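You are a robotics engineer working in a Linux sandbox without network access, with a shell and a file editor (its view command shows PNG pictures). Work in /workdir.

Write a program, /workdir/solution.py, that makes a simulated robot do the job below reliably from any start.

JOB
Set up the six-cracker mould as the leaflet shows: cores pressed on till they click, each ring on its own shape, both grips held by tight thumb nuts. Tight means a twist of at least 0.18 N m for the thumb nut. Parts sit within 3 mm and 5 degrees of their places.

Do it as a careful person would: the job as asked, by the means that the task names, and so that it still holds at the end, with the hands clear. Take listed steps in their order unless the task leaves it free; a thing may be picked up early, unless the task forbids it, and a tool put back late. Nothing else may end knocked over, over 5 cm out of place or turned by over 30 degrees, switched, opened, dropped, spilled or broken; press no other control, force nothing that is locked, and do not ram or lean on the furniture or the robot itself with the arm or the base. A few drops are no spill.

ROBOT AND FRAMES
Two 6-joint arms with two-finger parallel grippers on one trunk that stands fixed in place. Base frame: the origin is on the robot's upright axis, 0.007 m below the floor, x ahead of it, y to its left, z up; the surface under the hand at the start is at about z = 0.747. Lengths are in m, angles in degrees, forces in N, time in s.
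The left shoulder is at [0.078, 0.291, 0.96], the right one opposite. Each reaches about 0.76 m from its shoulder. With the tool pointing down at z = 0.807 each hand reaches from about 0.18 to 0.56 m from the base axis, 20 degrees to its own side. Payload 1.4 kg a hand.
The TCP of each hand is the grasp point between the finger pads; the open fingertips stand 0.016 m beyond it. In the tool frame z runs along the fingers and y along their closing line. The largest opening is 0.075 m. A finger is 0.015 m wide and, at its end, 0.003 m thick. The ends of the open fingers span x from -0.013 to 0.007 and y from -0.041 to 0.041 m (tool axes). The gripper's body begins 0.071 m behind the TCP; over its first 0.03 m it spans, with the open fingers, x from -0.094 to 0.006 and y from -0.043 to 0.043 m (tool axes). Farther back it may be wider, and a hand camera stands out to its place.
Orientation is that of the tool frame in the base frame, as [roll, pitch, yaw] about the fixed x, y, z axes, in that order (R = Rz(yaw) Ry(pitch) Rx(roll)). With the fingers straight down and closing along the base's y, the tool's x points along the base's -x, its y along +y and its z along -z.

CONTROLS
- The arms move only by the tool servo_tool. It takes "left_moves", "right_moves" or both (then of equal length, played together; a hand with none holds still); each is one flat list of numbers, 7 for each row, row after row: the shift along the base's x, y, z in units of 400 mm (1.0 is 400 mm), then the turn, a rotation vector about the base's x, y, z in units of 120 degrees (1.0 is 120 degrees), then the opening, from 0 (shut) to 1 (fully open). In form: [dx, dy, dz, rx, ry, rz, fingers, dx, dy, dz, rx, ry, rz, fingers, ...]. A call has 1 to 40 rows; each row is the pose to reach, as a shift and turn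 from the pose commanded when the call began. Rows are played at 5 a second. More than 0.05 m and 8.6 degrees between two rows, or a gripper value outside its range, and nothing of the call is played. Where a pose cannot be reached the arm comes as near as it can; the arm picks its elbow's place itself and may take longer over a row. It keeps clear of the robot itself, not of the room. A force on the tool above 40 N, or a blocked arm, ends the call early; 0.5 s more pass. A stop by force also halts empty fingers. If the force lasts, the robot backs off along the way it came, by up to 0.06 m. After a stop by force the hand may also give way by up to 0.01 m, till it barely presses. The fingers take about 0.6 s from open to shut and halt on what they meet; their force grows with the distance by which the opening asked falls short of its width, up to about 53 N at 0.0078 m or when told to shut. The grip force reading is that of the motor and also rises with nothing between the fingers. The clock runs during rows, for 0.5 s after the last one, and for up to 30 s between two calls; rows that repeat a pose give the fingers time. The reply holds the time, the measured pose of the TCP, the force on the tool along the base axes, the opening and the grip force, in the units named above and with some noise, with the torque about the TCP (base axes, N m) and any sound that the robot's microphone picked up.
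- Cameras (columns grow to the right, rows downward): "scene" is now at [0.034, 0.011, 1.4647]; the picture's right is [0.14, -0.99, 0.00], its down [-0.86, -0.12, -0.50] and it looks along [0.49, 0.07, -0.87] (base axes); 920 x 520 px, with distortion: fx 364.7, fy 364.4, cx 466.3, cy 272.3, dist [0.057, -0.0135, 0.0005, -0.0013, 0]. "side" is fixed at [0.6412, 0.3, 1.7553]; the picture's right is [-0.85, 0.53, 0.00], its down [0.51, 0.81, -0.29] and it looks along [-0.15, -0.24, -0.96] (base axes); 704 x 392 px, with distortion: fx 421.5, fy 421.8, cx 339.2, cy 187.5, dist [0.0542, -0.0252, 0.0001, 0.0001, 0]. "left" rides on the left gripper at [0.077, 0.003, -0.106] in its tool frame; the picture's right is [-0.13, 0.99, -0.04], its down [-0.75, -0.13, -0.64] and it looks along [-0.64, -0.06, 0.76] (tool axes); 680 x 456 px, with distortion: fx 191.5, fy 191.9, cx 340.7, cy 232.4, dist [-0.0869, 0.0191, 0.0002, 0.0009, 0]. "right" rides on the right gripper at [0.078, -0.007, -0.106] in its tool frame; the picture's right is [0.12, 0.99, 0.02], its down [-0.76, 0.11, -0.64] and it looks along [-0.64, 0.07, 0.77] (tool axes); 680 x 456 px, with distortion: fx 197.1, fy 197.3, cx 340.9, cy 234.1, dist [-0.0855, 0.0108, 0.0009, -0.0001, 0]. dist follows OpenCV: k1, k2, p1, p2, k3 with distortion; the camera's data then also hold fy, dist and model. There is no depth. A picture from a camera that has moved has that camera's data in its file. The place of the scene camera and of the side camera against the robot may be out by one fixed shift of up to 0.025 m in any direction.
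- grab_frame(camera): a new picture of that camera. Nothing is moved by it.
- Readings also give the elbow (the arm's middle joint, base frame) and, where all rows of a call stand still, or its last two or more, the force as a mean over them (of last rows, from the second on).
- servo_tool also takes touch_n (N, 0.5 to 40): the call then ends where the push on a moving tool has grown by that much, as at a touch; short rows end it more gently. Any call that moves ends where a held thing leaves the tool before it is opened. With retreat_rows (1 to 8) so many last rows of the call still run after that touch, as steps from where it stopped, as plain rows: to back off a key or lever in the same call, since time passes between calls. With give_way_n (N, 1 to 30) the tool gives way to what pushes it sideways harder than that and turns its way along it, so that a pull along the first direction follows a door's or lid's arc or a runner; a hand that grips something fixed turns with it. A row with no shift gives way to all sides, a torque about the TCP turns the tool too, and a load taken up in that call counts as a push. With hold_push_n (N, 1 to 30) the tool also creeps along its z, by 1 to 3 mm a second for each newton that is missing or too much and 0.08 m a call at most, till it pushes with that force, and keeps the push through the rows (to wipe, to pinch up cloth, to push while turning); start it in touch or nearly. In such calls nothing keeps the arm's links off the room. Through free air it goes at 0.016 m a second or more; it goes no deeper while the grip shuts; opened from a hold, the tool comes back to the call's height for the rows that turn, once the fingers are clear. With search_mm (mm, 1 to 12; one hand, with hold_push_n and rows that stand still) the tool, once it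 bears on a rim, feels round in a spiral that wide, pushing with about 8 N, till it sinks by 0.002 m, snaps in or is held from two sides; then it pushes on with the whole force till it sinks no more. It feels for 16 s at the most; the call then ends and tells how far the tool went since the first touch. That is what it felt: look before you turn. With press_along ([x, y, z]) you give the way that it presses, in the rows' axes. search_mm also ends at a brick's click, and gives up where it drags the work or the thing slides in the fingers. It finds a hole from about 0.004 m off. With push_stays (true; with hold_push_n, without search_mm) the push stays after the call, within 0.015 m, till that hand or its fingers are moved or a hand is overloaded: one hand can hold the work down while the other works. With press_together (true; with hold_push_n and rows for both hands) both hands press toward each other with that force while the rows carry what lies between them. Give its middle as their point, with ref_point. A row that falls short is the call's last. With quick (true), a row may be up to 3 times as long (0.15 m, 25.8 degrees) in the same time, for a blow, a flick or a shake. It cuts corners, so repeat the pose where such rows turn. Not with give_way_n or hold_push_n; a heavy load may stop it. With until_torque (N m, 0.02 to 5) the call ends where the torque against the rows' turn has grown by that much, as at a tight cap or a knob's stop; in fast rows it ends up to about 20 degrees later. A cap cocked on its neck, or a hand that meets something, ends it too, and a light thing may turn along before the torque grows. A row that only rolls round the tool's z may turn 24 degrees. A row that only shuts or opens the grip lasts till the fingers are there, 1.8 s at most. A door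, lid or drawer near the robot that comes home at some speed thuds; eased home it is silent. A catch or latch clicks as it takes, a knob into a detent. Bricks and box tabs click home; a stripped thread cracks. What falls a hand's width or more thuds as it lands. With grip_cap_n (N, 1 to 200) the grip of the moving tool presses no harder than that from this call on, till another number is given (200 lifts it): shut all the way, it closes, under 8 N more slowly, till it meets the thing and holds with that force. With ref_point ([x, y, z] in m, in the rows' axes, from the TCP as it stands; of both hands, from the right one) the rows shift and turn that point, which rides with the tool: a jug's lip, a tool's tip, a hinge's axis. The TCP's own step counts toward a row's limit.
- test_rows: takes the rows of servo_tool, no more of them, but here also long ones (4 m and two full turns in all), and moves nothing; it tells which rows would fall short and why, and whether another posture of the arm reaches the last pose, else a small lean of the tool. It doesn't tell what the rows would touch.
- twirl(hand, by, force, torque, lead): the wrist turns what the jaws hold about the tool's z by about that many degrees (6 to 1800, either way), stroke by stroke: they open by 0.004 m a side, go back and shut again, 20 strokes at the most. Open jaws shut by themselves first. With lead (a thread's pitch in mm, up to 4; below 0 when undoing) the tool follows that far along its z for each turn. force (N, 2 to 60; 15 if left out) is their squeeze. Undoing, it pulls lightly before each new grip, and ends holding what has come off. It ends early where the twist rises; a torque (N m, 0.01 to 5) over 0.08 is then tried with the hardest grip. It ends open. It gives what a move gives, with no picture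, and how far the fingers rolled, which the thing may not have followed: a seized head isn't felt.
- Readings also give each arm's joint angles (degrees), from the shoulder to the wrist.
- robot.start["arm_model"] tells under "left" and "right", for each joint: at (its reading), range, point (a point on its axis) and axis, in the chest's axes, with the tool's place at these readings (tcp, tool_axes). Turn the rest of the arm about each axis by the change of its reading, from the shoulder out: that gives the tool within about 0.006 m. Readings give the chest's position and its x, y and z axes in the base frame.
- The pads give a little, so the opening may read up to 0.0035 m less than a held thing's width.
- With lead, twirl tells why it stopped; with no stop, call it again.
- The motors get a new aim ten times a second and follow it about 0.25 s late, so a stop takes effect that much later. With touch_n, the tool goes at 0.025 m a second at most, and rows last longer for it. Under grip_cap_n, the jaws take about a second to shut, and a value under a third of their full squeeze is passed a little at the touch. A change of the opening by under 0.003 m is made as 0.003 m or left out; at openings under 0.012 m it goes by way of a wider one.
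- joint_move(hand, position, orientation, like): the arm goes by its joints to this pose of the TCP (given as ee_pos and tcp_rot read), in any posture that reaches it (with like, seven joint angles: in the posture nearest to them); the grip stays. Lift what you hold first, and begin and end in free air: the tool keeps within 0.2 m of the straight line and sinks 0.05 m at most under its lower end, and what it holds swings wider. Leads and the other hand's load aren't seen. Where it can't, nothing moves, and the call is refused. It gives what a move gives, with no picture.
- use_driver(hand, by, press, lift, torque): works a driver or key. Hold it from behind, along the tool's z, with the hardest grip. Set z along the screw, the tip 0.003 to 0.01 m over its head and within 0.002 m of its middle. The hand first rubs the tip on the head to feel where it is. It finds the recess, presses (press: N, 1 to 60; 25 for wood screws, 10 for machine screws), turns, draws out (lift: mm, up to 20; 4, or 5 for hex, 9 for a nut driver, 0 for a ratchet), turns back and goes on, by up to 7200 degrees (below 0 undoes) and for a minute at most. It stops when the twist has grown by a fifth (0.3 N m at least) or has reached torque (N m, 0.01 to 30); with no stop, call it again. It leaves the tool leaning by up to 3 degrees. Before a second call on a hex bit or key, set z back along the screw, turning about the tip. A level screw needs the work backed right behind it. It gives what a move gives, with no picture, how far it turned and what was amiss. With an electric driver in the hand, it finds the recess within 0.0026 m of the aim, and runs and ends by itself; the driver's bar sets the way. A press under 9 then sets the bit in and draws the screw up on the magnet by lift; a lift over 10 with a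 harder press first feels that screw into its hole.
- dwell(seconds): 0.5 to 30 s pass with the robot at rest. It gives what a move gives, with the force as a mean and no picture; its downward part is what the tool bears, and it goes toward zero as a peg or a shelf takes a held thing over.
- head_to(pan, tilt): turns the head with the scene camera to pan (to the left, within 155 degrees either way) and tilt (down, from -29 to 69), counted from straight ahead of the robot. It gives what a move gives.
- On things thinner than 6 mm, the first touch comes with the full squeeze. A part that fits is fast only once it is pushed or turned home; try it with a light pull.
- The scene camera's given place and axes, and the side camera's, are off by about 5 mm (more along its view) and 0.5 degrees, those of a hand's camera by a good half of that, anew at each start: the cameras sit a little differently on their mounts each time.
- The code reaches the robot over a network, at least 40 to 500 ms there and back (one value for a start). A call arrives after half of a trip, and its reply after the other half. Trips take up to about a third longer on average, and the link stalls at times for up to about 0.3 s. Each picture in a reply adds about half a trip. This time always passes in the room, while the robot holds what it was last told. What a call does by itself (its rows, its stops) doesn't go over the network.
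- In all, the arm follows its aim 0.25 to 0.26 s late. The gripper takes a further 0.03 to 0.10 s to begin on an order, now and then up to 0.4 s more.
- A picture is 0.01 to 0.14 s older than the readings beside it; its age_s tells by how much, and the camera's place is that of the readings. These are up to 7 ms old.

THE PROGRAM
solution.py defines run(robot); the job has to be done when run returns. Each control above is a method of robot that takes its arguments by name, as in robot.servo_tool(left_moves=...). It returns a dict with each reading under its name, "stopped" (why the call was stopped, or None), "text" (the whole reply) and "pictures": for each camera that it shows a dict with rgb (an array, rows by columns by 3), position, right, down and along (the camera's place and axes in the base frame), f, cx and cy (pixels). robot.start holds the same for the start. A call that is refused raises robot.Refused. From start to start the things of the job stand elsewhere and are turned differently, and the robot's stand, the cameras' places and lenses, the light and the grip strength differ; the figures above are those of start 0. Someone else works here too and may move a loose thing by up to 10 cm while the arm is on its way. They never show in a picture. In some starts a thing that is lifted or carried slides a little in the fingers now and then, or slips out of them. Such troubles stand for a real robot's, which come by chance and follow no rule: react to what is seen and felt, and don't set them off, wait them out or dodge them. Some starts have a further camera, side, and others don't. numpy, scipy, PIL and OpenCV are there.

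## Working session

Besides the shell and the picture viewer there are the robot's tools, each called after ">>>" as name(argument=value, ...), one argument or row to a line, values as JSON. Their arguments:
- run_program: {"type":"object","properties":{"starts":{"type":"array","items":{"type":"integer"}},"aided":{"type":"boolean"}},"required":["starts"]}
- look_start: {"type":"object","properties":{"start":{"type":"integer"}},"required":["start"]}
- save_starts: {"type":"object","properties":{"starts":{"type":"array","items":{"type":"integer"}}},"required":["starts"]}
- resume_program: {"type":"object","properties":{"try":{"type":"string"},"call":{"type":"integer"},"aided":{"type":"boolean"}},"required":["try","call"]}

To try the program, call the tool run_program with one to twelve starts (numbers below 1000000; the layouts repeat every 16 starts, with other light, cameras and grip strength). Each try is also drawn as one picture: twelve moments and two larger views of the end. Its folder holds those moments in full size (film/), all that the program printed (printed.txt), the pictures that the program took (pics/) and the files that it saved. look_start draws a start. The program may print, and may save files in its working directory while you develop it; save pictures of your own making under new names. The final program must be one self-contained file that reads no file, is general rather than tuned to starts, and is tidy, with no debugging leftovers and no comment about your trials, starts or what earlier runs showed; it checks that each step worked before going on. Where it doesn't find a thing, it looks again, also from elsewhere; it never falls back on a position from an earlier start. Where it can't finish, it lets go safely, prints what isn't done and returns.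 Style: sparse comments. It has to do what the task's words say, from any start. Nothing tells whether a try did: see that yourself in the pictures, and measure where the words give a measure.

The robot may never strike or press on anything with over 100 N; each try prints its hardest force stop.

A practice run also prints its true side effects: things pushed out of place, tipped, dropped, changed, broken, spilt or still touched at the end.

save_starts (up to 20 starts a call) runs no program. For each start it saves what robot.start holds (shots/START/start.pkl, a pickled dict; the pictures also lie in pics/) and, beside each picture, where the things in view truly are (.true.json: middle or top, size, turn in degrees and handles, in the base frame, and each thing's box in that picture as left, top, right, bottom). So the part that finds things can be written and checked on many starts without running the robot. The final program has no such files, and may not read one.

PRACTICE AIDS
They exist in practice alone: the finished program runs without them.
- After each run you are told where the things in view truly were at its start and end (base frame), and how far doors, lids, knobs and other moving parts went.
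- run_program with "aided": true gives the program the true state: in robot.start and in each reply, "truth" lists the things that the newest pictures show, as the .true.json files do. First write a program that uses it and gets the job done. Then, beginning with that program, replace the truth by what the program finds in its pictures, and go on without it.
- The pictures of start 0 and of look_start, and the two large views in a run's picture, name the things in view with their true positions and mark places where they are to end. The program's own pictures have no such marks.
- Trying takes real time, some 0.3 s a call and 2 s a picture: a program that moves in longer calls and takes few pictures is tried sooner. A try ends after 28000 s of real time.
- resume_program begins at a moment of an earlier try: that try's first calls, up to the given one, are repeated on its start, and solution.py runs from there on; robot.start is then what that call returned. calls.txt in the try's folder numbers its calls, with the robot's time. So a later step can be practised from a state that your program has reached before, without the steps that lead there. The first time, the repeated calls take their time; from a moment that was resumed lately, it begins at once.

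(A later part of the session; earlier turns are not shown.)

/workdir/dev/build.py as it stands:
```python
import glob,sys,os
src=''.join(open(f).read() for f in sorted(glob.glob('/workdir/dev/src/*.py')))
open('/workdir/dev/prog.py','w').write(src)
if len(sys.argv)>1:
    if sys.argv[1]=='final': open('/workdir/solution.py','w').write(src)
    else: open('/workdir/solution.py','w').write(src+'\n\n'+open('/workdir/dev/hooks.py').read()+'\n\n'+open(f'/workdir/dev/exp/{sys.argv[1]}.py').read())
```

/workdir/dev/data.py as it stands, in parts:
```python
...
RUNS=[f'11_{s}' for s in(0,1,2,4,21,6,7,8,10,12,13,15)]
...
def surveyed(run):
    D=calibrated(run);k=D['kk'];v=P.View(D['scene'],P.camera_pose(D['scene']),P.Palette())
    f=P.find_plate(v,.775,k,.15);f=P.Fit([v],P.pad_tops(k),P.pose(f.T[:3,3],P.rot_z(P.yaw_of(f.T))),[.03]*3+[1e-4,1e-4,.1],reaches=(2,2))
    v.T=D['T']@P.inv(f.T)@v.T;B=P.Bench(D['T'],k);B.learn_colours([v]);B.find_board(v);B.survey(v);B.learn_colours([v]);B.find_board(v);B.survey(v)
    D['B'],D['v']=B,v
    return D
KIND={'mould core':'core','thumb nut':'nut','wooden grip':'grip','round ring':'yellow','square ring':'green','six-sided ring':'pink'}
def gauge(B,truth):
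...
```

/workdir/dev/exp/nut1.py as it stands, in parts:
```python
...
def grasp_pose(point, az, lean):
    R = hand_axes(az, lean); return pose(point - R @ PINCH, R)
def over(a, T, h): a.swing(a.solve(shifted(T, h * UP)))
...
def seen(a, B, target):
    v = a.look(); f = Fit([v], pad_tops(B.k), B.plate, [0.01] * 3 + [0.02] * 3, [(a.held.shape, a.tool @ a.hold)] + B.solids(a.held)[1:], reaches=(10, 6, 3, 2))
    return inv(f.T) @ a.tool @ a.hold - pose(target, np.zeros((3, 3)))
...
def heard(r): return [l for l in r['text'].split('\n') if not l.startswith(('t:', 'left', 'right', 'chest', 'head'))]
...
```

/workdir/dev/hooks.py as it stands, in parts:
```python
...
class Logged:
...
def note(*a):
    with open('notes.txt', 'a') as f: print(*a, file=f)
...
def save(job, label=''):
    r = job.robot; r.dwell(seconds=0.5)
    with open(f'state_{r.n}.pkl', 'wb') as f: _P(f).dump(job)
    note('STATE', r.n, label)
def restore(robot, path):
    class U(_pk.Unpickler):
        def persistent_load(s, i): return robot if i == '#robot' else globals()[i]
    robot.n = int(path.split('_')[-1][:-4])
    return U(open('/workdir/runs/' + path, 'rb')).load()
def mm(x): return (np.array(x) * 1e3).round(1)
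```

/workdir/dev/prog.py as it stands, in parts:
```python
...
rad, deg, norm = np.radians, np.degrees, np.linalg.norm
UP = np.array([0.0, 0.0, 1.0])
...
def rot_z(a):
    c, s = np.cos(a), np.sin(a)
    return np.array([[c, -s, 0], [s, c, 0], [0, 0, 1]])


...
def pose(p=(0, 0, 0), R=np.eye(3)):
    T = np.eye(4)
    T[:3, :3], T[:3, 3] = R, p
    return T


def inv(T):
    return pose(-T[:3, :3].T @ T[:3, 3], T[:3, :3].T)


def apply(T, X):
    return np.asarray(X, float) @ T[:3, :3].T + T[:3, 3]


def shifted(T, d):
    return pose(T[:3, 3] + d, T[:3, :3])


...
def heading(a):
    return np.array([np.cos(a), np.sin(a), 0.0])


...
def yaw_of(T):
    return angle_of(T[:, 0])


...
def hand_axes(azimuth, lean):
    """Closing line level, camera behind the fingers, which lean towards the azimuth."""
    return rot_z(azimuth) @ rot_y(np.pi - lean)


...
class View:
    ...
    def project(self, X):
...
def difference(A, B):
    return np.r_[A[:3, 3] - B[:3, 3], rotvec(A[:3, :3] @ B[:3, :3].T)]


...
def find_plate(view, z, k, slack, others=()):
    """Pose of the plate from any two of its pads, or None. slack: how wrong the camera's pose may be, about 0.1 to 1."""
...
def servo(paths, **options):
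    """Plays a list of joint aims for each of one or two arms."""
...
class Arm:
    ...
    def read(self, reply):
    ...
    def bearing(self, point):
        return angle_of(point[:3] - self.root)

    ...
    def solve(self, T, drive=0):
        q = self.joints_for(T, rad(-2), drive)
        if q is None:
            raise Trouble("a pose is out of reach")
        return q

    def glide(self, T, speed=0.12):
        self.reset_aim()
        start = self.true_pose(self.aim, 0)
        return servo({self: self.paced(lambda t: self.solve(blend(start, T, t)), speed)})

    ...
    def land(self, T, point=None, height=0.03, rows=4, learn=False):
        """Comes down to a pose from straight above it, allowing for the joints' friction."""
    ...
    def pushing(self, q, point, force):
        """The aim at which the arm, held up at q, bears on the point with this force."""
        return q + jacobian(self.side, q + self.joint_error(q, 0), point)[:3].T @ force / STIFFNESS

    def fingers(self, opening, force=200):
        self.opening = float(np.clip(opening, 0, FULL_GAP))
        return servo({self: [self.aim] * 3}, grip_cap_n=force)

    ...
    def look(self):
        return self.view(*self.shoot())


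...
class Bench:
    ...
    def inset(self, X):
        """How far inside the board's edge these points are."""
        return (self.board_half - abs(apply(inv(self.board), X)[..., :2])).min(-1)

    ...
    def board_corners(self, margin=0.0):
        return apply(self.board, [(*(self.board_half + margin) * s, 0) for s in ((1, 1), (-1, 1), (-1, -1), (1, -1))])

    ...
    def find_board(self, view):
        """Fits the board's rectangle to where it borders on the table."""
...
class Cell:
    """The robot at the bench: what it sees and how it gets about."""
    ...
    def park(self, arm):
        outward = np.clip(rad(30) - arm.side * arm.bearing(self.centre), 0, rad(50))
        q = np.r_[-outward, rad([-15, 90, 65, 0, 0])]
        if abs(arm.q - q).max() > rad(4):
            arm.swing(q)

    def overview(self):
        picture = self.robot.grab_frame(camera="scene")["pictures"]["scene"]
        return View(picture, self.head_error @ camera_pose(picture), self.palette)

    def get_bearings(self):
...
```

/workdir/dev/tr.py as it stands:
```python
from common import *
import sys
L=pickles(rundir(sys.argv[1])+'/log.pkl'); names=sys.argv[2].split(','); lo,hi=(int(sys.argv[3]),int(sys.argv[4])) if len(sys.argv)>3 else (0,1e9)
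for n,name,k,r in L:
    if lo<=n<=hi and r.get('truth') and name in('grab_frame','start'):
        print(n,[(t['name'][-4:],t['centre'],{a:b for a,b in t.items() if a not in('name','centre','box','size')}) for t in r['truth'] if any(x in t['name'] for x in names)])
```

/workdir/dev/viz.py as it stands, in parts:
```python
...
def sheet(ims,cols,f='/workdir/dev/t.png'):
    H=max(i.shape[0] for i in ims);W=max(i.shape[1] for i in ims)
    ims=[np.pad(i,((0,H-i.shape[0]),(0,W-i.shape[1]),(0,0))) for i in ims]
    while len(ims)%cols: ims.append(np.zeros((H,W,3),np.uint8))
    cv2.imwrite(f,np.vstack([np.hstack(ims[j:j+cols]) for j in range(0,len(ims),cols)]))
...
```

```bash
cd /workdir
cat dev/exp/base.txt > dev/exp/nut1.py && cat >> dev/exp/nut1.py <<'EOF'
def run(robot):
    robot = Logged(robot); cell = restore(robot, '015_start0/state_141.pkl')
    B = cell.bench; k = B.k; a = cell.arms[1]; lean = rad(15)
    loc = k * np.array([0, -0.146, 0.0215]); b = a.bearing(apply(B.plate, loc)); h = [0.009]
    def pose_for(az, d=(0, 0, 0)):
        R = hand_axes(b + rad(az), lean); return pose(apply(B.plate, loc + d + h[0] * UP) - R @ a.hold[:3, 3], R)
    def report(r, label):
        P = seen(a, B, loc); t = [t for t in robot.truth if 'nut' in t['name']][-1]
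        note(label, robot.n, mm(P[:3, 3]), t['centre'], t['yaw'], t['tilt'], 'lag', deg(a.aim - a.q).round(2), 'tq', r['right_torque'][2], mm(a.gap), r['stopped'], heard(r)); return P[2, 3]
    r = servo({a: [a.aim] * 3}, hold_push_n=6, search_mm=4, press_along=[0, 0, -1]); note(r['text']); report(r, 'search')
    a.aim_known = False
    save(cell, 'searched')
EOF
python3 dev/build.py nut1
```

```text
(no output)
```

>>> resume_program(
  try="runs/015_start0",
  call=141,
  aided=true,
)

```text
start 0: the program ran to its end; ended at 194 s after 3 calls; force stops 0; side effects: gm nut1 is still touched; picture: runs/017_start0/film.png
truly, at the start (base frame, m): round ring middle [0.702, 0.274, 0.761], turned -53.0 degrees; six-sided ring middle [0.529, 0.263, 0.765], turned -44.0 degrees; square ring middle [0.452, 0.314, 0.765], turned -28.0 degrees; round ring middle [0.447, -0.223, 0.765], turned -37.0 degrees; six-sided ring middle [0.354, -0.178, 0.765], turned 37.0 degrees; square ring middle [0.57, -0.22, 0.765], turned -106.0 degrees; wooden grip middle [0.429, 0.158, 0.765], turned 63.0 degrees; wooden grip middle [0.37, -0.025, 0.765], turned 86.0 degrees; mould core middle [0.393, 0.211, 0.764], turned 46.0 degrees; mould core middle [0.292, 0.14, 0.755], turned -129.0 degrees; mould core middle [0.332, 0.107, 0.768], turned 144.0 degrees; mould core middle [0.322, 0.064, 0.764], turned 60.0 degrees; mould core middle [0.316, -0.01, 0.764], turned 74.0 degrees; mould core middle [0.319, -0.083, 0.764], turned -97.0 degrees; thumb nut middle [0.322, 0.266, 0.754], turned -180.0 degrees; thumb nut middle [0.277, -0.143, 0.763], turned 152.0 degrees
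truly, at the end (base frame, m): round ring middle [0.702, 0.274, 0.761], turned -53.0 degrees; six-sided ring middle [0.529, 0.263, 0.765], turned -44.0 degrees; square ring middle [0.452, 0.314, 0.765], turned -28.0 degrees; round ring middle [0.447, -0.223, 0.765], turned -37.0 degrees; six-sided ring middle [0.497, 0.036, 0.781], turned 78.0 degrees; square ring middle [0.57, -0.22, 0.765], turned -106.0 degrees; wooden grip middle [0.429, 0.158, 0.765], turned 63.0 degrees; wooden grip middle [0.506, -0.109, 0.781], turned -12.0 degrees; mould core middle [0.394, 0.212, 0.764], turned 53.0 degrees; mould core middle [0.292, 0.14, 0.755], turned -129.0 degrees; mould core middle [0.513, 0.11, 0.79], turned 157.0 degrees; mould core middle [0.323, 0.065, 0.764], turned 51.0 degrees; mould core middle [0.317, -0.008, 0.764], turned 61.0 degrees; mould core middle [0.319, -0.085, 0.764], turned -82.0 degrees; thumb nut middle [0.322, 0.266, 0.754], turned -180.0 degrees; thumb nut middle [0.507, -0.109, 0.802], turned -144.0 degrees
```

```bash
cd /workdir && cat runs/017_start0/notes.txt
```

```text
t: 192.1
left_ee_pos: [0.3559, 0.3085, 1.1245]
left_tcp_rot: [179.6, 40.4, -178.6]
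left_contact_force: [-0.7, -0.6, 0.0]
left_mean force: [1.76, -0.76, 2.12]
left_torque: [0.01, 0.01, -0.01]
left_finger_gap: 0.0401
left_gripper_force: 0.0
left_joint angles: [-1.4, -14.9, 0.0, 90.0, 64.4, 90.4, 0.0]
left_elbow: [0.0119, 0.2991, 1.215]
right_ee_pos: [0.506, -0.1049, 0.8195]
right_tcp_rot: [-176.7, 20.5, -75.8]
right_contact_force: [0.8, 0.3, 0.6]
right_mean force: [-1.13, -0.21, 7.67]
right_torque: [-0.03, 0.12, 0.0]
right_finger_gap: 0.0235
right_gripper_force: 52.9
right_joint angles: [21.8, 50.3, 0.0, 68.3, 55.1, 70.1, -80.7]
right_elbow: [0.2669, -0.2171, 1.1279]
right joints allow a turn about the tool's z of: [200.0, -30.0]
the right tool went since the first touch: [-0.0007, 0.0005, -0.0058]
chest position: [-0.0, 0.0, 0.9599]
chest axes: [[1.0, 0.0, 0.0], [0.0, 1.0, 0.0], [0.0, 0.0, 1.0]]
head pan, tilt: [3.1, 54.9]
stopped in row 3 (right hand): it sank and bears again, or is held from two sides; the commanded pose is now the measured one
search 143 [0.1 0.9 4.3] [0.507, -0.109, 0.802] -144.0 0 lag [0. 0. 0. 0. 0. 0.] tq 0.0 23.5 stopped in row 3 (right hand): it sank and bears again, or is held from two sides; the commanded pose is now the measured one ['the right tool went since the first touch: [-0.0007, 0.0005, -0.0058]', 'stopped in row 3 (right hand): it sank and bears again, or is held from two sides; the commanded pose is now the measured one']
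STATE 144 searched
```

```bash
cd /workdir
cat dev/exp/base.txt > dev/exp/nut1.py && cat >> dev/exp/nut1.py <<'EOF'
def run(robot):
    robot = Logged(robot); cell = restore(robot, '017_start0/state_144.pkl')
    B = cell.bench; k = B.k; a = cell.arms[1]; lean = rad(15); a.aim_known = True
    loc = k * np.array([0, -0.146, 0.0215]); b = a.bearing(apply(B.plate, loc)); h = [0.004]
    def pose_for(az, d=(0, 0, 0)):
        R = hand_axes(b + rad(az), lean); return pose(apply(B.plate, loc + d + h[0] * UP) - R @ a.hold[:3, 3], R)
    def report(r, label):
        P = seen(a, B, loc); t = [t for t in robot.truth if 'nut' in t['name']][-1]
        note(label, robot.n, mm(P[:3, 3]), t['centre'], t['yaw'], t['tilt'], 'lag', deg(a.aim - a.q).round(2), 'tq', r['right_torque'][2], mm(a.gap), r['stopped'], heard(r)); return P[2, 3]
    def turn(a0, a1, F, step=7):
        azs = np.linspace(a0, a1, int(np.ceil(abs(a1 - a0) / step)) + 1)
        qs = np.array([a.solve(pose_for(z)) for z in azs]); way = np.clip(np.gradient(qs, axis=0) / rad(0.1), -1, 1)
        path = [a.pushing(q, apply(B.plate, loc), -F * UP) + w * a.lag for q, w in zip(qs, way)]
        return servo({a: path})
    for s in range(10):
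        for a0, a1 in ((80, 0), (0, -80)):
            r = turn(a0, a1, 3); z = report(r, f's{s} {a1}')
            if r['stopped']: return
        h[0] = max(z, 0)
        servo({a: list(np.linspace(a.aim, a.solve(pose_for(-80)), 3))})
        a.fingers(0.036); r = turn(-80, 80, 0); r = a.fingers(0, 10); report(r, 'shut')
        if a.gap < 0.015: return
    save(cell, 'after 10')
EOF
python3 dev/build.py nut1
```

```text
(no output)
```

>>> resume_program(
  try="runs/017_start0",
  call=144,
  aided=true,
)

```text
start 0: the program ran to its end; ended at 367 s after 91 calls; force stops 0; side effects: gm nut1 is still touched; picture: runs/018_start0/film.png
truly, at the start (base frame, m): round ring middle [0.702, 0.274, 0.761], turned -53.0 degrees; six-sided ring middle [0.529, 0.263, 0.765], turned -44.0 degrees; square ring middle [0.452, 0.314, 0.765], turned -28.0 degrees; round ring middle [0.447, -0.223, 0.765], turned -37.0 degrees; six-sided ring middle [0.354, -0.178, 0.765], turned 37.0 degrees; square ring middle [0.57, -0.22, 0.765], turned -106.0 degrees; wooden grip middle [0.429, 0.158, 0.765], turned 63.0 degrees; wooden grip middle [0.37, -0.025, 0.765], turned 86.0 degrees; mould core middle [0.393, 0.211, 0.764], turned 46.0 degrees; mould core middle [0.292, 0.14, 0.755], turned -129.0 degrees; mould core middle [0.332, 0.107, 0.768], turned 144.0 degrees; mould core middle [0.322, 0.064, 0.764], turned 60.0 degrees; mould core middle [0.316, -0.01, 0.764], turned 74.0 degrees; mould core middle [0.319, -0.083, 0.764], turned -97.0 degrees; thumb nut middle [0.322, 0.266, 0.754], turned -180.0 degrees; thumb nut middle [0.277, -0.143, 0.763], turned 152.0 degrees
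truly, at the end (base frame, m): round ring middle [0.702, 0.274, 0.761], turned -53.0 degrees; six-sided ring middle [0.529, 0.263, 0.765], turned -44.0 degrees; square ring middle [0.452, 0.314, 0.765], turned -28.0 degrees; round ring middle [0.447, -0.223, 0.765], turned -37.0 degrees; six-sided ring middle [0.497, 0.036, 0.781], turned 78.0 degrees; square ring middle [0.57, -0.22, 0.765], turned -106.0 degrees; wooden grip middle [0.428, 0.158, 0.765], turned 63.0 degrees; wooden grip middle [0.506, -0.109, 0.781], turned -12.0 degrees; mould core middle [0.394, 0.212, 0.764], turned 53.0 degrees; mould core middle [0.292, 0.14, 0.755], turned -129.0 degrees; mould core middle [0.513, 0.11, 0.79], turned 157.0 degrees; mould core middle [0.323, 0.065, 0.764], turned 51.0 degrees; mould core middle [0.317, -0.008, 0.764], turned 61.0 degrees; mould core middle [0.319, -0.085, 0.764], turned -82.0 degrees; thumb nut middle [0.322, 0.266, 0.754], turned -180.0 degrees; thumb nut middle [0.506, -0.109, 0.798], turned 78.0 degrees
```

```bash
cd /workdir && cat runs/018_start0/notes.txt
```

```text
s0 0 146 [0.6 0.1 4.3] [0.507, -0.109, 0.802] 135.0 0 lag [0.24 0.38 1.03 0.38 0.5  0.58] tq 0.12 23.5 None []
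s0 -80 148 [ 0.2 -0.6  4. ] [0.507, -0.109, 0.802] 54.0 0 lag [ 0.29  1.9  -0.82  1.76  0.08  0.7 ] tq 0.04 23.5 None []
shut 153 [ 0.5 -0.5  3.4] [0.507, -0.109, 0.802] 53.0 0 lag [ 0.13  0.35 -0.2   0.56 -0.4   0.02] tq 0.02 23.8 None []
s1 0 155 [-0.5 -0.7  2.8] [0.507, -0.109, 0.802] -23.0 0 lag [0.22 0.39 0.63 0.57 0.51 0.62] tq 0.1 23.8 None []
s1 -80 157 [-0.9  0.4  2.4] [0.506, -0.109, 0.802] -103.0 0 lag [ 0.25  1.58 -0.54  1.57  0.47  0.45] tq 0.08 23.8 None []
shut 162 [ 0.4 -0.2  1.5] [0.506, -0.109, 0.802] -103.0 0 lag [ 0.13  0.22  0.03  0.33 -0.39  0.04] tq -0.04 24.1 None []
s2 0 164 [-0.2 -0.4  1.2] [0.506, -0.109, 0.801] 178.0 0 lag [0.14 0.16 1.09 0.19 0.45 0.63] tq 0.07 24.1 None []
s2 -80 166 [-0.7  0.2  0.7] [0.506, -0.109, 0.801] 99.0 0 lag [ 0.26  1.52 -0.35  1.47  0.37  0.56] tq 0.08 24.1 None []
shut 171 [ 0.6 -0.3  0.5] [0.506, -0.109, 0.801] 99.0 0 lag [ 0.09  0.39 -0.12  0.46 -0.39 -0.1 ] tq -0.01 24.1 None []
s3 0 173 [-0.4 -0.5  0.3] [0.506, -0.109, 0.801] 19.0 0 lag [0.26 0.57 0.53 0.55 0.59 0.89] tq 0.11 24.1 None []
s3 -80 175 [-0.8  0.3 -0.2] [0.506, -0.109, 0.801] -62.0 0 lag [ 0.19  1.61 -0.35  1.31  0.46  0.48] tq 0.01 24.1 None []
shut 180 [ 0.5 -0.2 -0.8] [0.506, -0.109, 0.801] -62.0 0 lag [ 0.07  0.27  0.06  0.35 -0.49 -0.04] tq -0.02 23.8 None []
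s4 0 182 [-0.3 -0.4 -0.9] [0.506, -0.109, 0.801] -142.0 0 lag [0.2  0.46 0.67 0.44 0.38 0.57] tq 0.07 23.8 None []
s4 -80 184 [-0.8  0.3 -1.2] [0.506, -0.109, 0.8] 139.0 0 lag [ 0.28  1.71 -0.64  1.63  0.43  0.87] tq 0.06 23.8 None []
shut 189 [ 0.4  0.  -1.7] [0.506, -0.109, 0.8] 139.0 0 lag [ 0.08  0.35 -0.34  0.72 -0.39  0.04] tq 0.01 24.1 None []
s5 0 191 [ 0.  -0.3 -1.9] [0.506, -0.109, 0.8] 59.0 0 lag [0.19 0.39 0.57 0.79 0.4  0.66] tq 0.06 24.1 None []
s5 -80 193 [-0.5  0.1 -2.3] [0.506, -0.109, 0.8] -19.0 0 lag [ 0.23  1.63 -0.74  1.74  0.37  0.6 ] tq 0.1 24.1 None []
shut 198 [ 0.3 -0.1 -0.3] [0.506, -0.109, 0.8] -19.0 0 lag [ 0.12  0.32  0.01  0.3  -0.34 -0.08] tq -0.04 24.1 None []
s6 0 200 [-0.2 -0.4 -0.6] [0.506, -0.109, 0.8] -100.0 0 lag [0.25 0.5  0.62 0.54 0.47 0.44] tq 0.1 24.1 None []
s6 -80 202 [-0.7  0.2 -1. ] [0.506, -0.109, 0.799] -180.0 0 lag [ 0.3   1.54 -0.33  1.32  0.45  0.47] tq 0.09 24.1 None []
shut 207 [ 0.6 -0.5  0. ] [0.506, -0.109, 0.799] -180.0 0 lag [ 0.11  0.41 -0.1   0.28 -0.44  0.13] tq 0.0 23.8 None []
s7 0 209 [-0.5 -0.5 -0.3] [0.506, -0.109, 0.799] 100.0 0 lag [ 0.18  0.35  1.04 -0.03  0.59  0.6 ] tq 0.09 23.8 None []
s7 -80 211 [-0.9  0.5 -0.6] [0.506, -0.109, 0.799] 20.0 0 lag [ 0.32  1.96 -1.04  1.91  0.63  0.71] tq 0.12 23.8 None []
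shut 216 [ 0.4 -0.1 -0.5] [0.506, -0.109, 0.799] 19.0 0 lag [ 0.11  0.26  0.02  0.23 -0.33  0.14] tq -0.04 24.1 None []
s8 0 218 [-0.3 -0.4 -1.4] [0.506, -0.109, 0.799] -56.0 0 lag [0.29 0.47 0.49 0.64 0.58 0.56] tq 0.07 24.1 None []
s8 -80 220 [-1.   0.5 -1.9] [0.506, -0.109, 0.799] -132.0 0 lag [ 0.4   1.57 -0.52  1.43  0.64  0.51] tq 0.04 23.8 None []
shut 225 [ 0.4 -0.  -1.4] [0.506, -0.109, 0.799] -132.0 0 lag [ 0.05  0.16  0.07  0.33 -0.38 -0.04] tq -0.01 24.5 None []
s9 0 227 [-0.  -0.1 -2.5] [0.506, -0.109, 0.798] 152.0 0 lag [0.26 0.06 1.1  0.16 0.53 0.54] tq 0.06 24.1 None []
s9 -80 229 [-1.   0.6 -3. ] [0.506, -0.109, 0.798] 78.0 0 lag [ 0.28  1.53 -0.76  1.7   0.64  0.4 ] tq 0.07 23.8 None []
shut 234 [ 0.4 -0.1 -1.5] [0.506, -0.109, 0.798] 78.0 0 lag [ 0.05  0.21 -0.1   0.4  -0.43 -0.04] tq -0.06 24.1 None []
STATE 235 after 10
```

```bash
cd /workdir
cat dev/exp/base.txt > dev/exp/nut1.py && cat >> dev/exp/nut1.py <<'EOF'
def run(robot):
    robot = Logged(robot); cell = restore(robot, '018_start0/state_235.pkl')
    B = cell.bench; k = B.k; a = cell.arms[1]; lean = rad(15); a.aim_known = True
    loc = k * np.array([0, -0.146, 0.0215]); b = a.bearing(apply(B.plate, loc)); h = [0.001]
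    def pose_for(az, d=(0, 0, 0)):
        R = hand_axes(b + rad(az), lean); return pose(apply(B.plate, loc + d + h[0] * UP) - R @ a.hold[:3, 3], R)
    def report(r, label):
        P = seen(a, B, loc); t = [t for t in robot.truth if 'nut' in t['name']][-1]; g = [t for t in robot.truth if 'grip' in t['name']][-1]
        note(label, robot.n, mm(P[:3, 3]), t['centre'][2], t['yaw'], g['yaw'], 'lag', deg(a.aim - a.q).round(2), 'tq', r['right_torque'][2], mm(a.gap), r['right_gripper_force'], r['stopped'], heard(r)); return P[2, 3]
    def turn(a0, a1, F, step=7):
        azs = np.linspace(a0, a1, int(np.ceil(abs(a1 - a0) / step)) + 1)
        qs = np.array([a.solve(pose_for(z)) for z in azs]); way = np.clip(np.gradient(qs, axis=0) / rad(0.1), -1, 1)
        path = [a.pushing(q, apply(B.plate, loc), -F * UP) + w * a.lag for q, w in zip(qs, way)]
        return servo({a: path})
    for s, force in enumerate((10, 10, 20, 35, 200)):
        if s:
            a.fingers(0.036); r = turn(-80, 80, 0); r = a.fingers(0, force); report(r, 'shut')
        for a0 in range(80, -80, -32):
            r = turn(a0, a0 - 32, 0); z = report(r, f'f{force} {a0 - 32}')
            if r['stopped']: return
        if s == 1: save(cell, 'snug')
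EOF
python3 dev/build.py nut1
```

```text
(no output)
```

>>> resume_program(
  try="runs/018_start0",
  call=235,
  aided=true,
)

```text
start 0: the program ran to its end; ended at 415 s after 37 calls; force stops 0; side effects: none; picture: runs/019_start0/film.png
truly, at the start (base frame, m): round ring middle [0.702, 0.274, 0.761], turned -53.0 degrees; six-sided ring middle [0.529, 0.263, 0.765], turned -44.0 degrees; square ring middle [0.452, 0.314, 0.765], turned -28.0 degrees; round ring middle [0.447, -0.223, 0.765], turned -37.0 degrees; six-sided ring middle [0.354, -0.178, 0.765], turned 37.0 degrees; square ring middle [0.57, -0.22, 0.765], turned -106.0 degrees; wooden grip middle [0.429, 0.158, 0.765], turned 63.0 degrees; wooden grip middle [0.37, -0.025, 0.765], turned 86.0 degrees; mould core middle [0.393, 0.211, 0.764], turned 46.0 degrees; mould core middle [0.292, 0.14, 0.755], turned -129.0 degrees; mould core middle [0.332, 0.107, 0.768], turned 144.0 degrees; mould core middle [0.322, 0.064, 0.764], turned 60.0 degrees; mould core middle [0.316, -0.01, 0.764], turned 74.0 degrees; mould core middle [0.319, -0.083, 0.764], turned -97.0 degrees; thumb nut middle [0.322, 0.266, 0.754], turned -180.0 degrees; thumb nut middle [0.277, -0.143, 0.763], turned 152.0 degrees
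truly, at the end (base frame, m): round ring middle [0.702, 0.274, 0.761], turned -53.0 degrees; six-sided ring middle [0.529, 0.263, 0.765], turned -44.0 degrees; square ring middle [0.452, 0.314, 0.765], turned -28.0 degrees; round ring middle [0.447, -0.223, 0.765], turned -37.0 degrees; six-sided ring middle [0.497, 0.036, 0.781], turned 78.0 degrees; square ring middle [0.57, -0.22, 0.765], turned -106.0 degrees; wooden grip middle [0.428, 0.158, 0.765], turned 63.0 degrees; wooden grip middle [0.506, -0.109, 0.781], turned -12.0 degrees; mould core middle [0.394, 0.212, 0.764], turned 53.0 degrees; mould core middle [0.292, 0.14, 0.755], turned -129.0 degrees; mould core middle [0.513, 0.11, 0.79], turned 157.0 degrees; mould core middle [0.323, 0.065, 0.764], turned 51.0 degrees; mould core middle [0.317, -0.008, 0.764], turned 61.0 degrees; mould core middle [0.319, -0.085, 0.764], turned -82.0 degrees; thumb nut middle [0.322, 0.266, 0.754], turned -180.0 degrees; thumb nut middle [0.506, -0.109, 0.797], turned 100.0 degrees
```

```bash
cd /workdir && cat runs/019_start0/notes.txt
```

```text
f10 48 237 [ 0.  -0.3 -1.7] 0.798 46.0 -12.0 lag [ 0.2  -1.36  0.79 -0.46  0.71  0.84] tq 0.09 24.1 13.8 None []
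f10 16 239 [-0.1 -0.5 -1.7] 0.798 14.0 -12.0 lag [ 0.16 -1.06  0.2   0.22  0.58  0.64] tq 0.07 24.1 13.9 None []
f10 -16 241 [-0.3 -0.3 -1.7] 0.798 -17.0 -12.0 lag [ 0.28  0.11 -0.26  0.97  0.57  0.78] tq 0.1 24.1 13.5 None []
f10 -48 243 [-0.6 -0.1 -1.7] 0.798 -49.0 -12.0 lag [ 0.32  0.37 -0.7   1.25  0.49  0.57] tq 0.11 24.1 13.7 None []
f10 -80 245 [-0.7  0.2 -1.6] 0.798 -80.0 -12.0 lag [ 0.2   0.66 -1.25  1.64  0.49  0.73] tq 0.06 24.1 13.3 None []
shut 249 [ 0.5 -0.3 -0.5] 0.798 -80.0 -12.0 lag [ 0.12  0.11  0.12  0.21 -0.37  0.01] tq 0.0 24.1 13.4 None []
f10 48 251 [-0.1 -0.6 -0.5] 0.798 -112.0 -12.0 lag [ 0.32 -1.12  0.71 -0.54  0.72  0.89] tq 0.07 24.1 13.2 None []
f10 16 253 [-0.2 -0.6 -0.6] 0.798 -144.0 -12.0 lag [ 0.23 -1.04  0.39 -0.11  0.67  0.73] tq 0.06 24.1 13.5 None []
f10 -16 255 [-0.6 -0.4 -0.6] 0.798 -176.0 -12.0 lag [ 0.23  0.21 -0.18  0.71  0.61  0.81] tq 0.07 24.1 13.7 None []
f10 -48 257 [-0.8 -0.1 -0.6] 0.797 152.0 -12.0 lag [ 0.26  0.45 -0.64  1.17  0.57  0.79] tq 0.05 24.1 13.6 None []
f10 -80 259 [-0.8  0.3 -0.7] 0.797 120.0 -12.0 lag [ 0.43  0.8  -1.29  1.64  0.59  0.9 ] tq 0.11 24.1 13.2 None []
STATE 260 snug
shut 264 [ 0.7 -0.8 -0.2] 0.797 120.0 -12.0 lag [ 0.17  0.29 -0.2   0.44 -0.47  0.02] tq 0.02 23.5 16.2 None []
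f20 48 266 [-0.  -0.7 -0.2] 0.797 100.0 -12.0 lag [ 0.1  -1.04  0.4  -0.33  0.66  1.51] tq 0.16 24.1 17.8 None []
f20 16 268 [-0.3 -0.7 -0.3] 0.797 100.0 -12.0 lag [ 0.06 -1.4   1.07 -0.87  0.59  1.2 ] tq 0.16 24.1 18.5 None []
f20 -16 270 [ 4.6  1.4 -0.3] 0.797 100.0 -12.0 lag [ 0.27  0.29 -0.27  1.9   0.21  0.87] tq 0.11 23.5 16.1 None []
f20 -48 272 [15.3 -2.8  4.3] 0.797 100.0 -12.0 lag [0. 0. 0. 0. 0. 0.] tq 0.04 0.0 0.5 stopped in row 6 (right hand): the held thing left the tool; the commanded pose is now the measured one ['stopped in row 6 (right hand): the held thing left the tool; the commanded pose is now the measured one']
```

```bash
cd /workdir && python3 - <<'EOF'
s=open('dev/exp/nut1.py').read()
s=s.replace('018_start0/state_235','019_start0/state_260')
s=s[:s.index('    for s, force in')]+'''    h[0] = 0.0
    a.fingers(0.036); r = turn(-80, 30, 0); r = a.fingers(0, 200); report(r, 'shut')
    az = 30
    for d in [2] * 16 + [4] * 6 + [8] * 4:
        r = turn(az, az - d, 0); az -= d; z = report(r, f'{az}')
        if r['stopped']: return
'''
open('dev/exp/nut1.py','w').write(s)
EOF
python3 dev/build.py nut1
```

```text
(no output)
```

>>> resume_program(
  try="runs/019_start0",
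  call=260,
  aided=true,
)

```text
start 0: the program ran to its end; ended at 437 s after 56 calls; force stops 0; side effects: gm nut1 is still touched; picture: runs/020_start0/film.png
truly, at the start (base frame, m): round ring middle [0.702, 0.274, 0.761], turned -53.0 degrees; six-sided ring middle [0.529, 0.263, 0.765], turned -44.0 degrees; square ring middle [0.452, 0.314, 0.765], turned -28.0 degrees; round ring middle [0.447, -0.223, 0.765], turned -37.0 degrees; six-sided ring middle [0.354, -0.178, 0.765], turned 37.0 degrees; square ring middle [0.57, -0.22, 0.765], turned -106.0 degrees; wooden grip middle [0.429, 0.158, 0.765], turned 63.0 degrees; wooden grip middle [0.37, -0.025, 0.765], turned 86.0 degrees; mould core middle [0.393, 0.211, 0.764], turned 46.0 degrees; mould core middle [0.292, 0.14, 0.755], turned -129.0 degrees; mould core middle [0.332, 0.107, 0.768], turned 144.0 degrees; mould core middle [0.322, 0.064, 0.764], turned 60.0 degrees; mould core middle [0.316, -0.01, 0.764], turned 74.0 degrees; mould core middle [0.319, -0.083, 0.764], turned -97.0 degrees; thumb nut middle [0.322, 0.266, 0.754], turned -180.0 degrees; thumb nut middle [0.277, -0.143, 0.763], turned 152.0 degrees
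truly, at the end (base frame, m): round ring middle [0.703, 0.274, 0.761], turned -53.0 degrees; six-sided ring middle [0.529, 0.263, 0.765], turned -44.0 degrees; square ring middle [0.452, 0.314, 0.765], turned -28.0 degrees; round ring middle [0.447, -0.223, 0.765], turned -37.0 degrees; six-sided ring middle [0.497, 0.036, 0.781], turned 78.0 degrees; square ring middle [0.57, -0.22, 0.765], turned -106.0 degrees; wooden grip middle [0.429, 0.158, 0.765], turned 63.0 degrees; wooden grip middle [0.506, -0.109, 0.781], turned -12.0 degrees; mould core middle [0.394, 0.212, 0.764], turned 53.0 degrees; mould core middle [0.292, 0.14, 0.755], turned -129.0 degrees; mould core middle [0.513, 0.11, 0.79], turned 157.0 degrees; mould core middle [0.323, 0.065, 0.764], turned 51.0 degrees; mould core middle [0.317, -0.008, 0.764], turned 61.0 degrees; mould core middle [0.319, -0.085, 0.764], turned -82.0 degrees; thumb nut middle [0.322, 0.266, 0.754], turned -180.0 degrees; thumb nut middle [0.506, -0.109, 0.797], turned 82.0 degrees
```

```bash
cd /workdir && cat runs/020_start0/notes.txt
```

```text
shut 264 [-0.5 -1.5 -1.4] 0.797 120.0 -12.0 lag [ 0.2   0.33 -0.16  0.28 -0.37  0.13] tq -0.06 23.5 52.9 None []
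28 266 [-0.6 -1.8 -1. ] 0.797 118.0 -12.0 lag [ 0.2  -0.83  0.51 -0.64  0.57  0.88] tq 0.04 23.5 53.0 None []
26 268 [-0.7 -1.7 -1.1] 0.797 116.0 -12.0 lag [ 0.2  -0.83  0.51 -0.64  0.53  0.78] tq 0.08 23.5 53.0 None []
24 270 [-0.8 -1.6 -1.1] 0.797 114.0 -12.0 lag [ 0.18 -0.79  0.55 -0.68  0.54  0.7 ] tq 0.07 23.5 53.0 None []
22 272 [-0.9 -1.8 -0.9] 0.797 113.0 -12.0 lag [ 0.16 -0.77  0.56 -0.72  0.6   0.88] tq 0.09 23.5 53.2 None []
20 274 [-1.1 -1.8 -1. ] 0.797 111.0 -12.0 lag [ 0.24 -0.59  0.29 -0.45  0.7   1.14] tq 0.1 23.5 53.2 None []
18 276 [-1.2 -1.9 -0.9] 0.797 109.0 -12.0 lag [ 0.26 -0.5   0.22 -0.36  0.67  1.18] tq 0.19 23.5 53.2 None []
16 278 [-1.1 -1.8 -0.9] 0.797 107.0 -12.0 lag [ 0.23 -0.54  0.28 -0.47  0.76  1.26] tq 0.16 23.5 53.9 None []
14 280 [-1.1 -1.7 -1. ] 0.797 106.0 -12.0 lag [ 0.24 -0.47  0.17 -0.41  0.84  1.49] tq 0.19 23.5 53.1 None []
12 282 [-1.1 -1.3 -1. ] 0.797 106.0 -12.0 lag [ 0.21 -0.48  0.17 -0.39  0.81  1.26] tq 0.19 23.5 53.2 None []
10 284 [-1.2 -1.6 -0.8] 0.797 105.0 -12.0 lag [ 0.2  -0.46  0.24 -0.41  0.82  1.57] tq 0.19 23.5 52.6 None []
8 286 [-1.1 -1.4 -0.9] 0.797 104.0 -12.0 lag [ 0.2  -0.37  0.13 -0.32  0.85  1.65] tq 0.23 23.5 53.4 None []
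6 288 [-1.2 -1.3 -0.9] 0.797 103.0 -12.0 lag [ 0.21 -0.37  0.14 -0.33  0.9   1.63] tq 0.26 23.1 53.2 None []
4 290 [-1.1 -1.2 -0.9] 0.797 102.0 -12.0 lag [ 0.33 -0.38  0.14 -0.21  1.04  2.11] tq 0.29 23.1 53.4 None []
2 292 [-1.1 -1.  -1. ] 0.797 100.0 -12.0 lag [ 0.29 -0.34  0.11 -0.08  0.99  1.97] tq 0.24 23.1 52.9 None []
0 294 [-1. -1. -1.] 0.797 99.0 -12.0 lag [ 0.23 -0.33  0.09  0.03  1.    1.97] tq 0.32 23.1 53.1 None []
-2 296 [-1.2 -1.  -0.8] 0.797 98.0 -12.0 lag [ 0.28 -0.3   0.07  0.14  1.07  2.32] tq 0.35 23.1 53.1 None []
-6 298 [-1.2 -0.9 -0.9] 0.797 95.0 -12.0 lag [ 0.12 -0.22 -0.04  0.44  1.14  2.77] tq 0.47 23.1 52.7 None []
-10 300 [-1.  -0.6 -1.1] 0.797 92.0 -12.0 lag [ 0.22  0.   -0.24  0.68  1.17  3.02] tq 0.46 23.1 52.9 None []
-14 302 [-1.  -0.5 -1.1] 0.797 89.0 -12.0 lag [ 0.25  0.16 -0.39  0.82  1.23  3.44] tq 0.5 23.1 53.5 None []
-18 304 [-1.1 -0.5 -1.1] 0.797 87.0 -12.0 lag [ 0.27  0.32 -0.46  0.91  1.31  3.71] tq 0.55 23.5 53.1 None []
-22 306 [-1.1 -0.4 -1. ] 0.797 84.0 -12.0 lag [ 0.32  0.48 -0.53  1.09  1.27  3.95] tq 0.64 23.5 53.5 None []
-26 308 [-1.2 -0.4 -1. ] 0.797 84.0 -12.0 lag [ 0.22  0.6  -0.8   1.34  1.21  3.84] tq 0.56 23.5 52.9 None []
-34 310 [-2.4 -0.3 -1. ] 0.797 83.0 -12.0 lag [ 0.24  0.51 -0.54  0.87  1.02  2.53] tq 0.37 23.8 52.8 None []
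-42 312 [-2.2 -0.  -0.9] 0.797 83.0 -12.0 lag [ 0.18  0.65 -0.84  1.14  0.67  1.67] tq 0.19 23.5 53.5 None []
-50 314 [-1.7  0.1 -0.9] 0.797 83.0 -12.0 lag [ 0.21  0.61 -0.81  1.39  0.84  3.07] tq 0.45 23.1 53.0 None []
-58 316 [-2.3  0.5 -0.9] 0.797 82.0 -12.0 lag [ 0.2   0.79 -1.17  1.77  1.01  3.49] tq 0.5 23.5 52.9 None []
```

```bash
cd /workdir
cat > dev/o4.py <<'EOF'
from data import *
ims=[]
for run in RUNS:
    D=surveyed(run);B=D['B'];v=D['v'];res=.002
    c=B.plate[:3,3];x0,x1,y0,y1=0.1,0.95,c[1]-.5,c[1]+.5
    xs=np.arange(x1,x0,-res);ys=np.arange(y1,y0,-res);X,Y=np.meshgrid(xs,ys,indexing='ij')
    uv=v.project(np.stack([X,Y,np.full_like(X,B.board[2,3]+.005)],-1)).astype(np.float32)
    im=cv2.remap(v.rgb[...,::-1].astype(np.uint8),uv[...,0],uv[...,1],cv2.INTER_CUBIC)
    px=lambda p:(int((y1-p[1])/res),int((x1-p[0])/res))
    for s in(.3,-.3):
        for r,col in((.585,(0,255,0)),(.67,(0,0,255))): cv2.circle(im,px((.06,s)),int(r/res),col,1)
    cv2.polylines(im,[np.array([px(p) for p in B.board_corners()])],True,(255,255,0),1)
    cv2.putText(im,run,(4,20),0,.7,(0,255,0),2);ims.append(im)
    G=gauge(B,D['truth']);out=[]
    for t in D['truth']:
        p=P.apply(G,t['centre']);d=min(np.hypot(p[0]-.06,p[1]-s) for s in(.3,-.3));i=B.inset(p)
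        if i<.012 or d>.64: l=P.apply(P.inv(B.board),p); out.append(f"{KIND[t['name']]}({l[0]*100:.0f},{l[1]*100:.0f}) in{i*1e3:.0f} d{d:.2f} t{t['tilt']}")
    print(run,B.board_half.round(3),'; '.join(out))
sheet(ims,4)
EOF
python3 dev/o4.py
```

```text
11_0 [0.165 0.287] yellow(18,27) in-19 d0.64 t11; green(16,-24) in9 d0.51 t0; core(-19,6) in-24 d0.28 t90; nut(-19,19) in-20 d0.26 t0
11_1 [0.188 0.283] green(13,-22) in56 d0.70 t0; green(16,27) in13 d0.66 t0; core(-18,20) in8 d0.34 t90
11_2 [0.183 0.318] 
11_4 [0.167 0.277] yellow(3,-29) in-9 d0.38 t16; green(18,-24) in-11 d0.53 t14; core(-16,18) in12 d0.29 t90; core(-19,9) in-26 d0.26 t90
11_21 [0.182 0.279] yellow(13,23) in47 d0.69 t0; pink(-5,-27) in11 d0.52 t0; green(14,-26) in18 d0.72 t0; nut(-18,24) in2 d0.37 t0
11_6 [0.177 0.306] green(14,-21) in42 d0.68 t0; core(-17,17) in7 d0.34 t90; core(-17,10) in5 d0.36 t90; nut(-17,26) in12 d0.32 t0
11_7 [0.175 0.297] yellow(16,26) in12 d0.62 t0; pink(-9,-29) in10 d0.42 t0; green(17,-26) in9 d0.68 t0; core(-17,19) in10 d0.32 t90
11_8 [0.166 0.302] yellow(12,22) in47 d0.70 t0; green(12,-24) in48 d0.65 t0; core(-18,13) in-16 d0.47 t90; core(-19,5) in-26 d0.41 t90; core(-16,0) in7 d0.42 t90; nut(-18,19) in-14 d0.43 t42
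11_10 [0.178 0.291] yellow(17,26) in13 d0.71 t0; yellow(5,-28) in9 d0.53 t0; nut(-17,28) in4 d0.37 t0
11_12 [0.167 0.285] yellow(12,22) in46 d0.69 t0; core(-20,13) in-36 d0.42 t90; core(-19,8) in-26 d0.44 t90; nut(-16,23) in5 d0.41 t0
11_13 [0.166 0.282] yellow(19,25) in-22 d0.68 t11; core(-19,7) in-28 d0.26 t90
11_15 [0.185 0.317] pink(18,28) in10 d0.72 t0; green(15,-23) in40 d0.69 t0
```

View /workdir/dev/t.png

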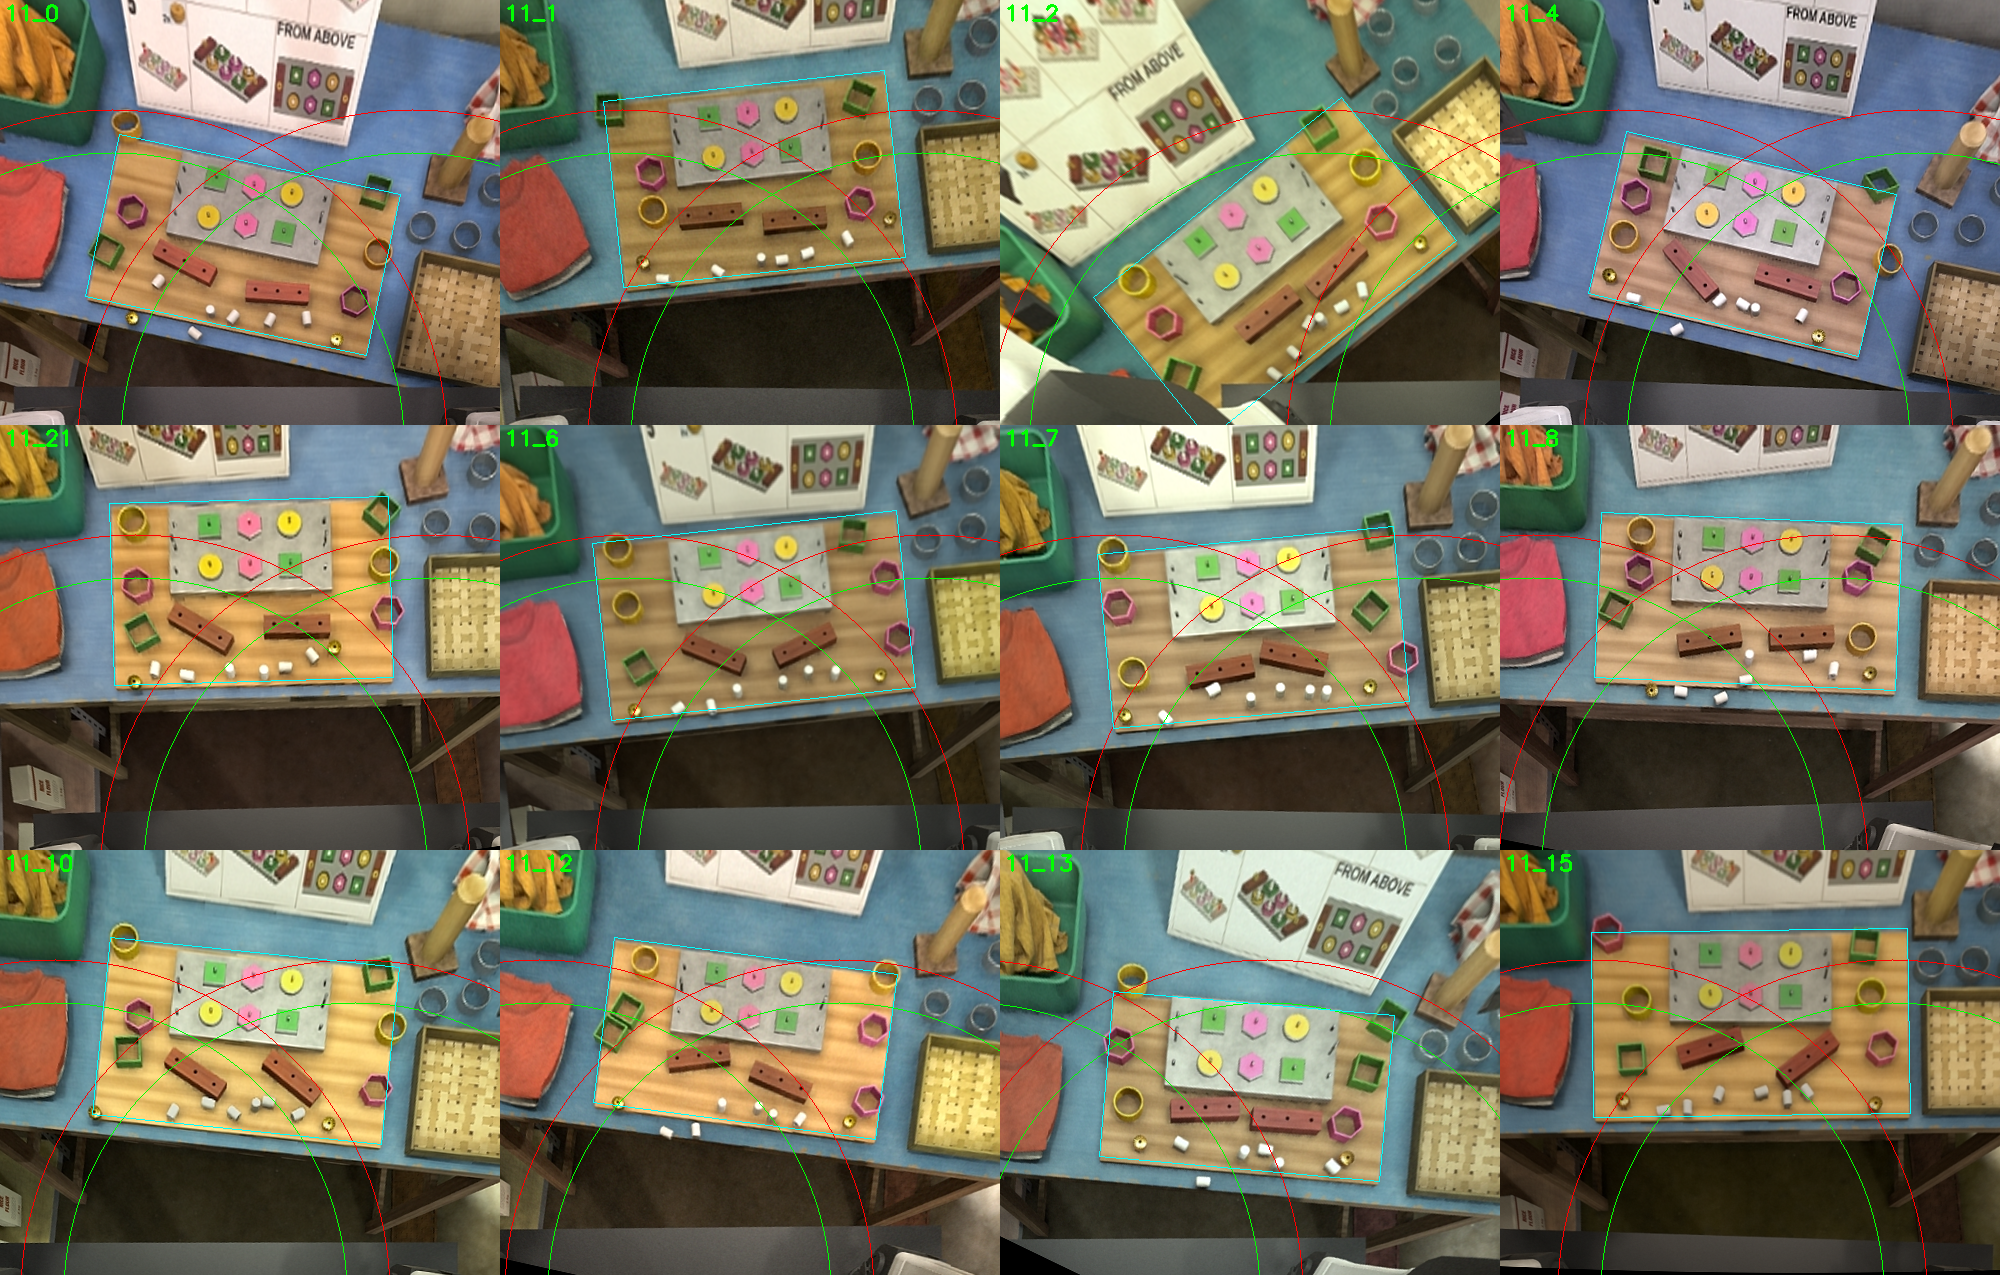

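```bash
cd /workdir && cat dev/exp/base.txt > dev/exp/drag1.py && cat >> dev/exp/drag1.py <<'EOF'
def run(robot):
    robot = Logged(robot); cell = Cell(robot); cell.get_bearings(); save(cell, 'setup')
    B = cell.bench; k = B.k; lean = rad(42); yaw = yaw_of(B.plate); P0 = B.plate.copy()
    def at(a, P): return grasp_pose(apply(P, k * np.array([0, -a.side * 0.146, 0.012])), yaw_of(P), lean)
    for a in cell.arms:
        a.opening = 0.03; over(a, at(a, P0), 0.05); a.land(at(a, P0)); a.look(); a.fingers(0); note(a.name, 'gap', mm(a.gap))
    def go(s0, s1):
        ss = np.linspace(s0, s1, int(abs(s1 - s0) / 0.004) + 2)[1:]
        r = servo({a: [a.solve(at(a, shifted(P0, -s * heading(yaw)))) for s in ss] for a in cell.arms})
        f = find_plate(cell.overview(), P0[2, 3], k, 0.15)
        note(s1, robot.n, f and mm(difference(f.T, P0)), [mm(difference(a.tool, at(a, P0))[:3]) for a in cell.arms], r['left_contact_force'], r['right_contact_force'], r['stopped'], heard(r))
    for s0, s1 in ((0, .02), (.02, .06), (.06, .10), (.10, .14), (.14, .15), (.15, .14)): go(s0, s1)
    for a in cell.arms:
        a.fingers(0.03); a.glide(shifted(a.tool, 0.06 * UP)); cell.park(a)
    v = cell.overview(); f = find_plate(v, P0[2, 3], k, 0.15); note('end', mm(difference(f.T, P0)))
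    rel = inv(P0) @ B.board; B.plate = pose(f.T[:3, 3], rot_z(yaw_of(f.T))); B.find_board(v); note('board vs plate', mm(difference(inv(B.plate) @ B.board, rel)))
    save(cell, 'dragged')
EOF
python3 dev/build.py drag1
```

```text
(no output)
```

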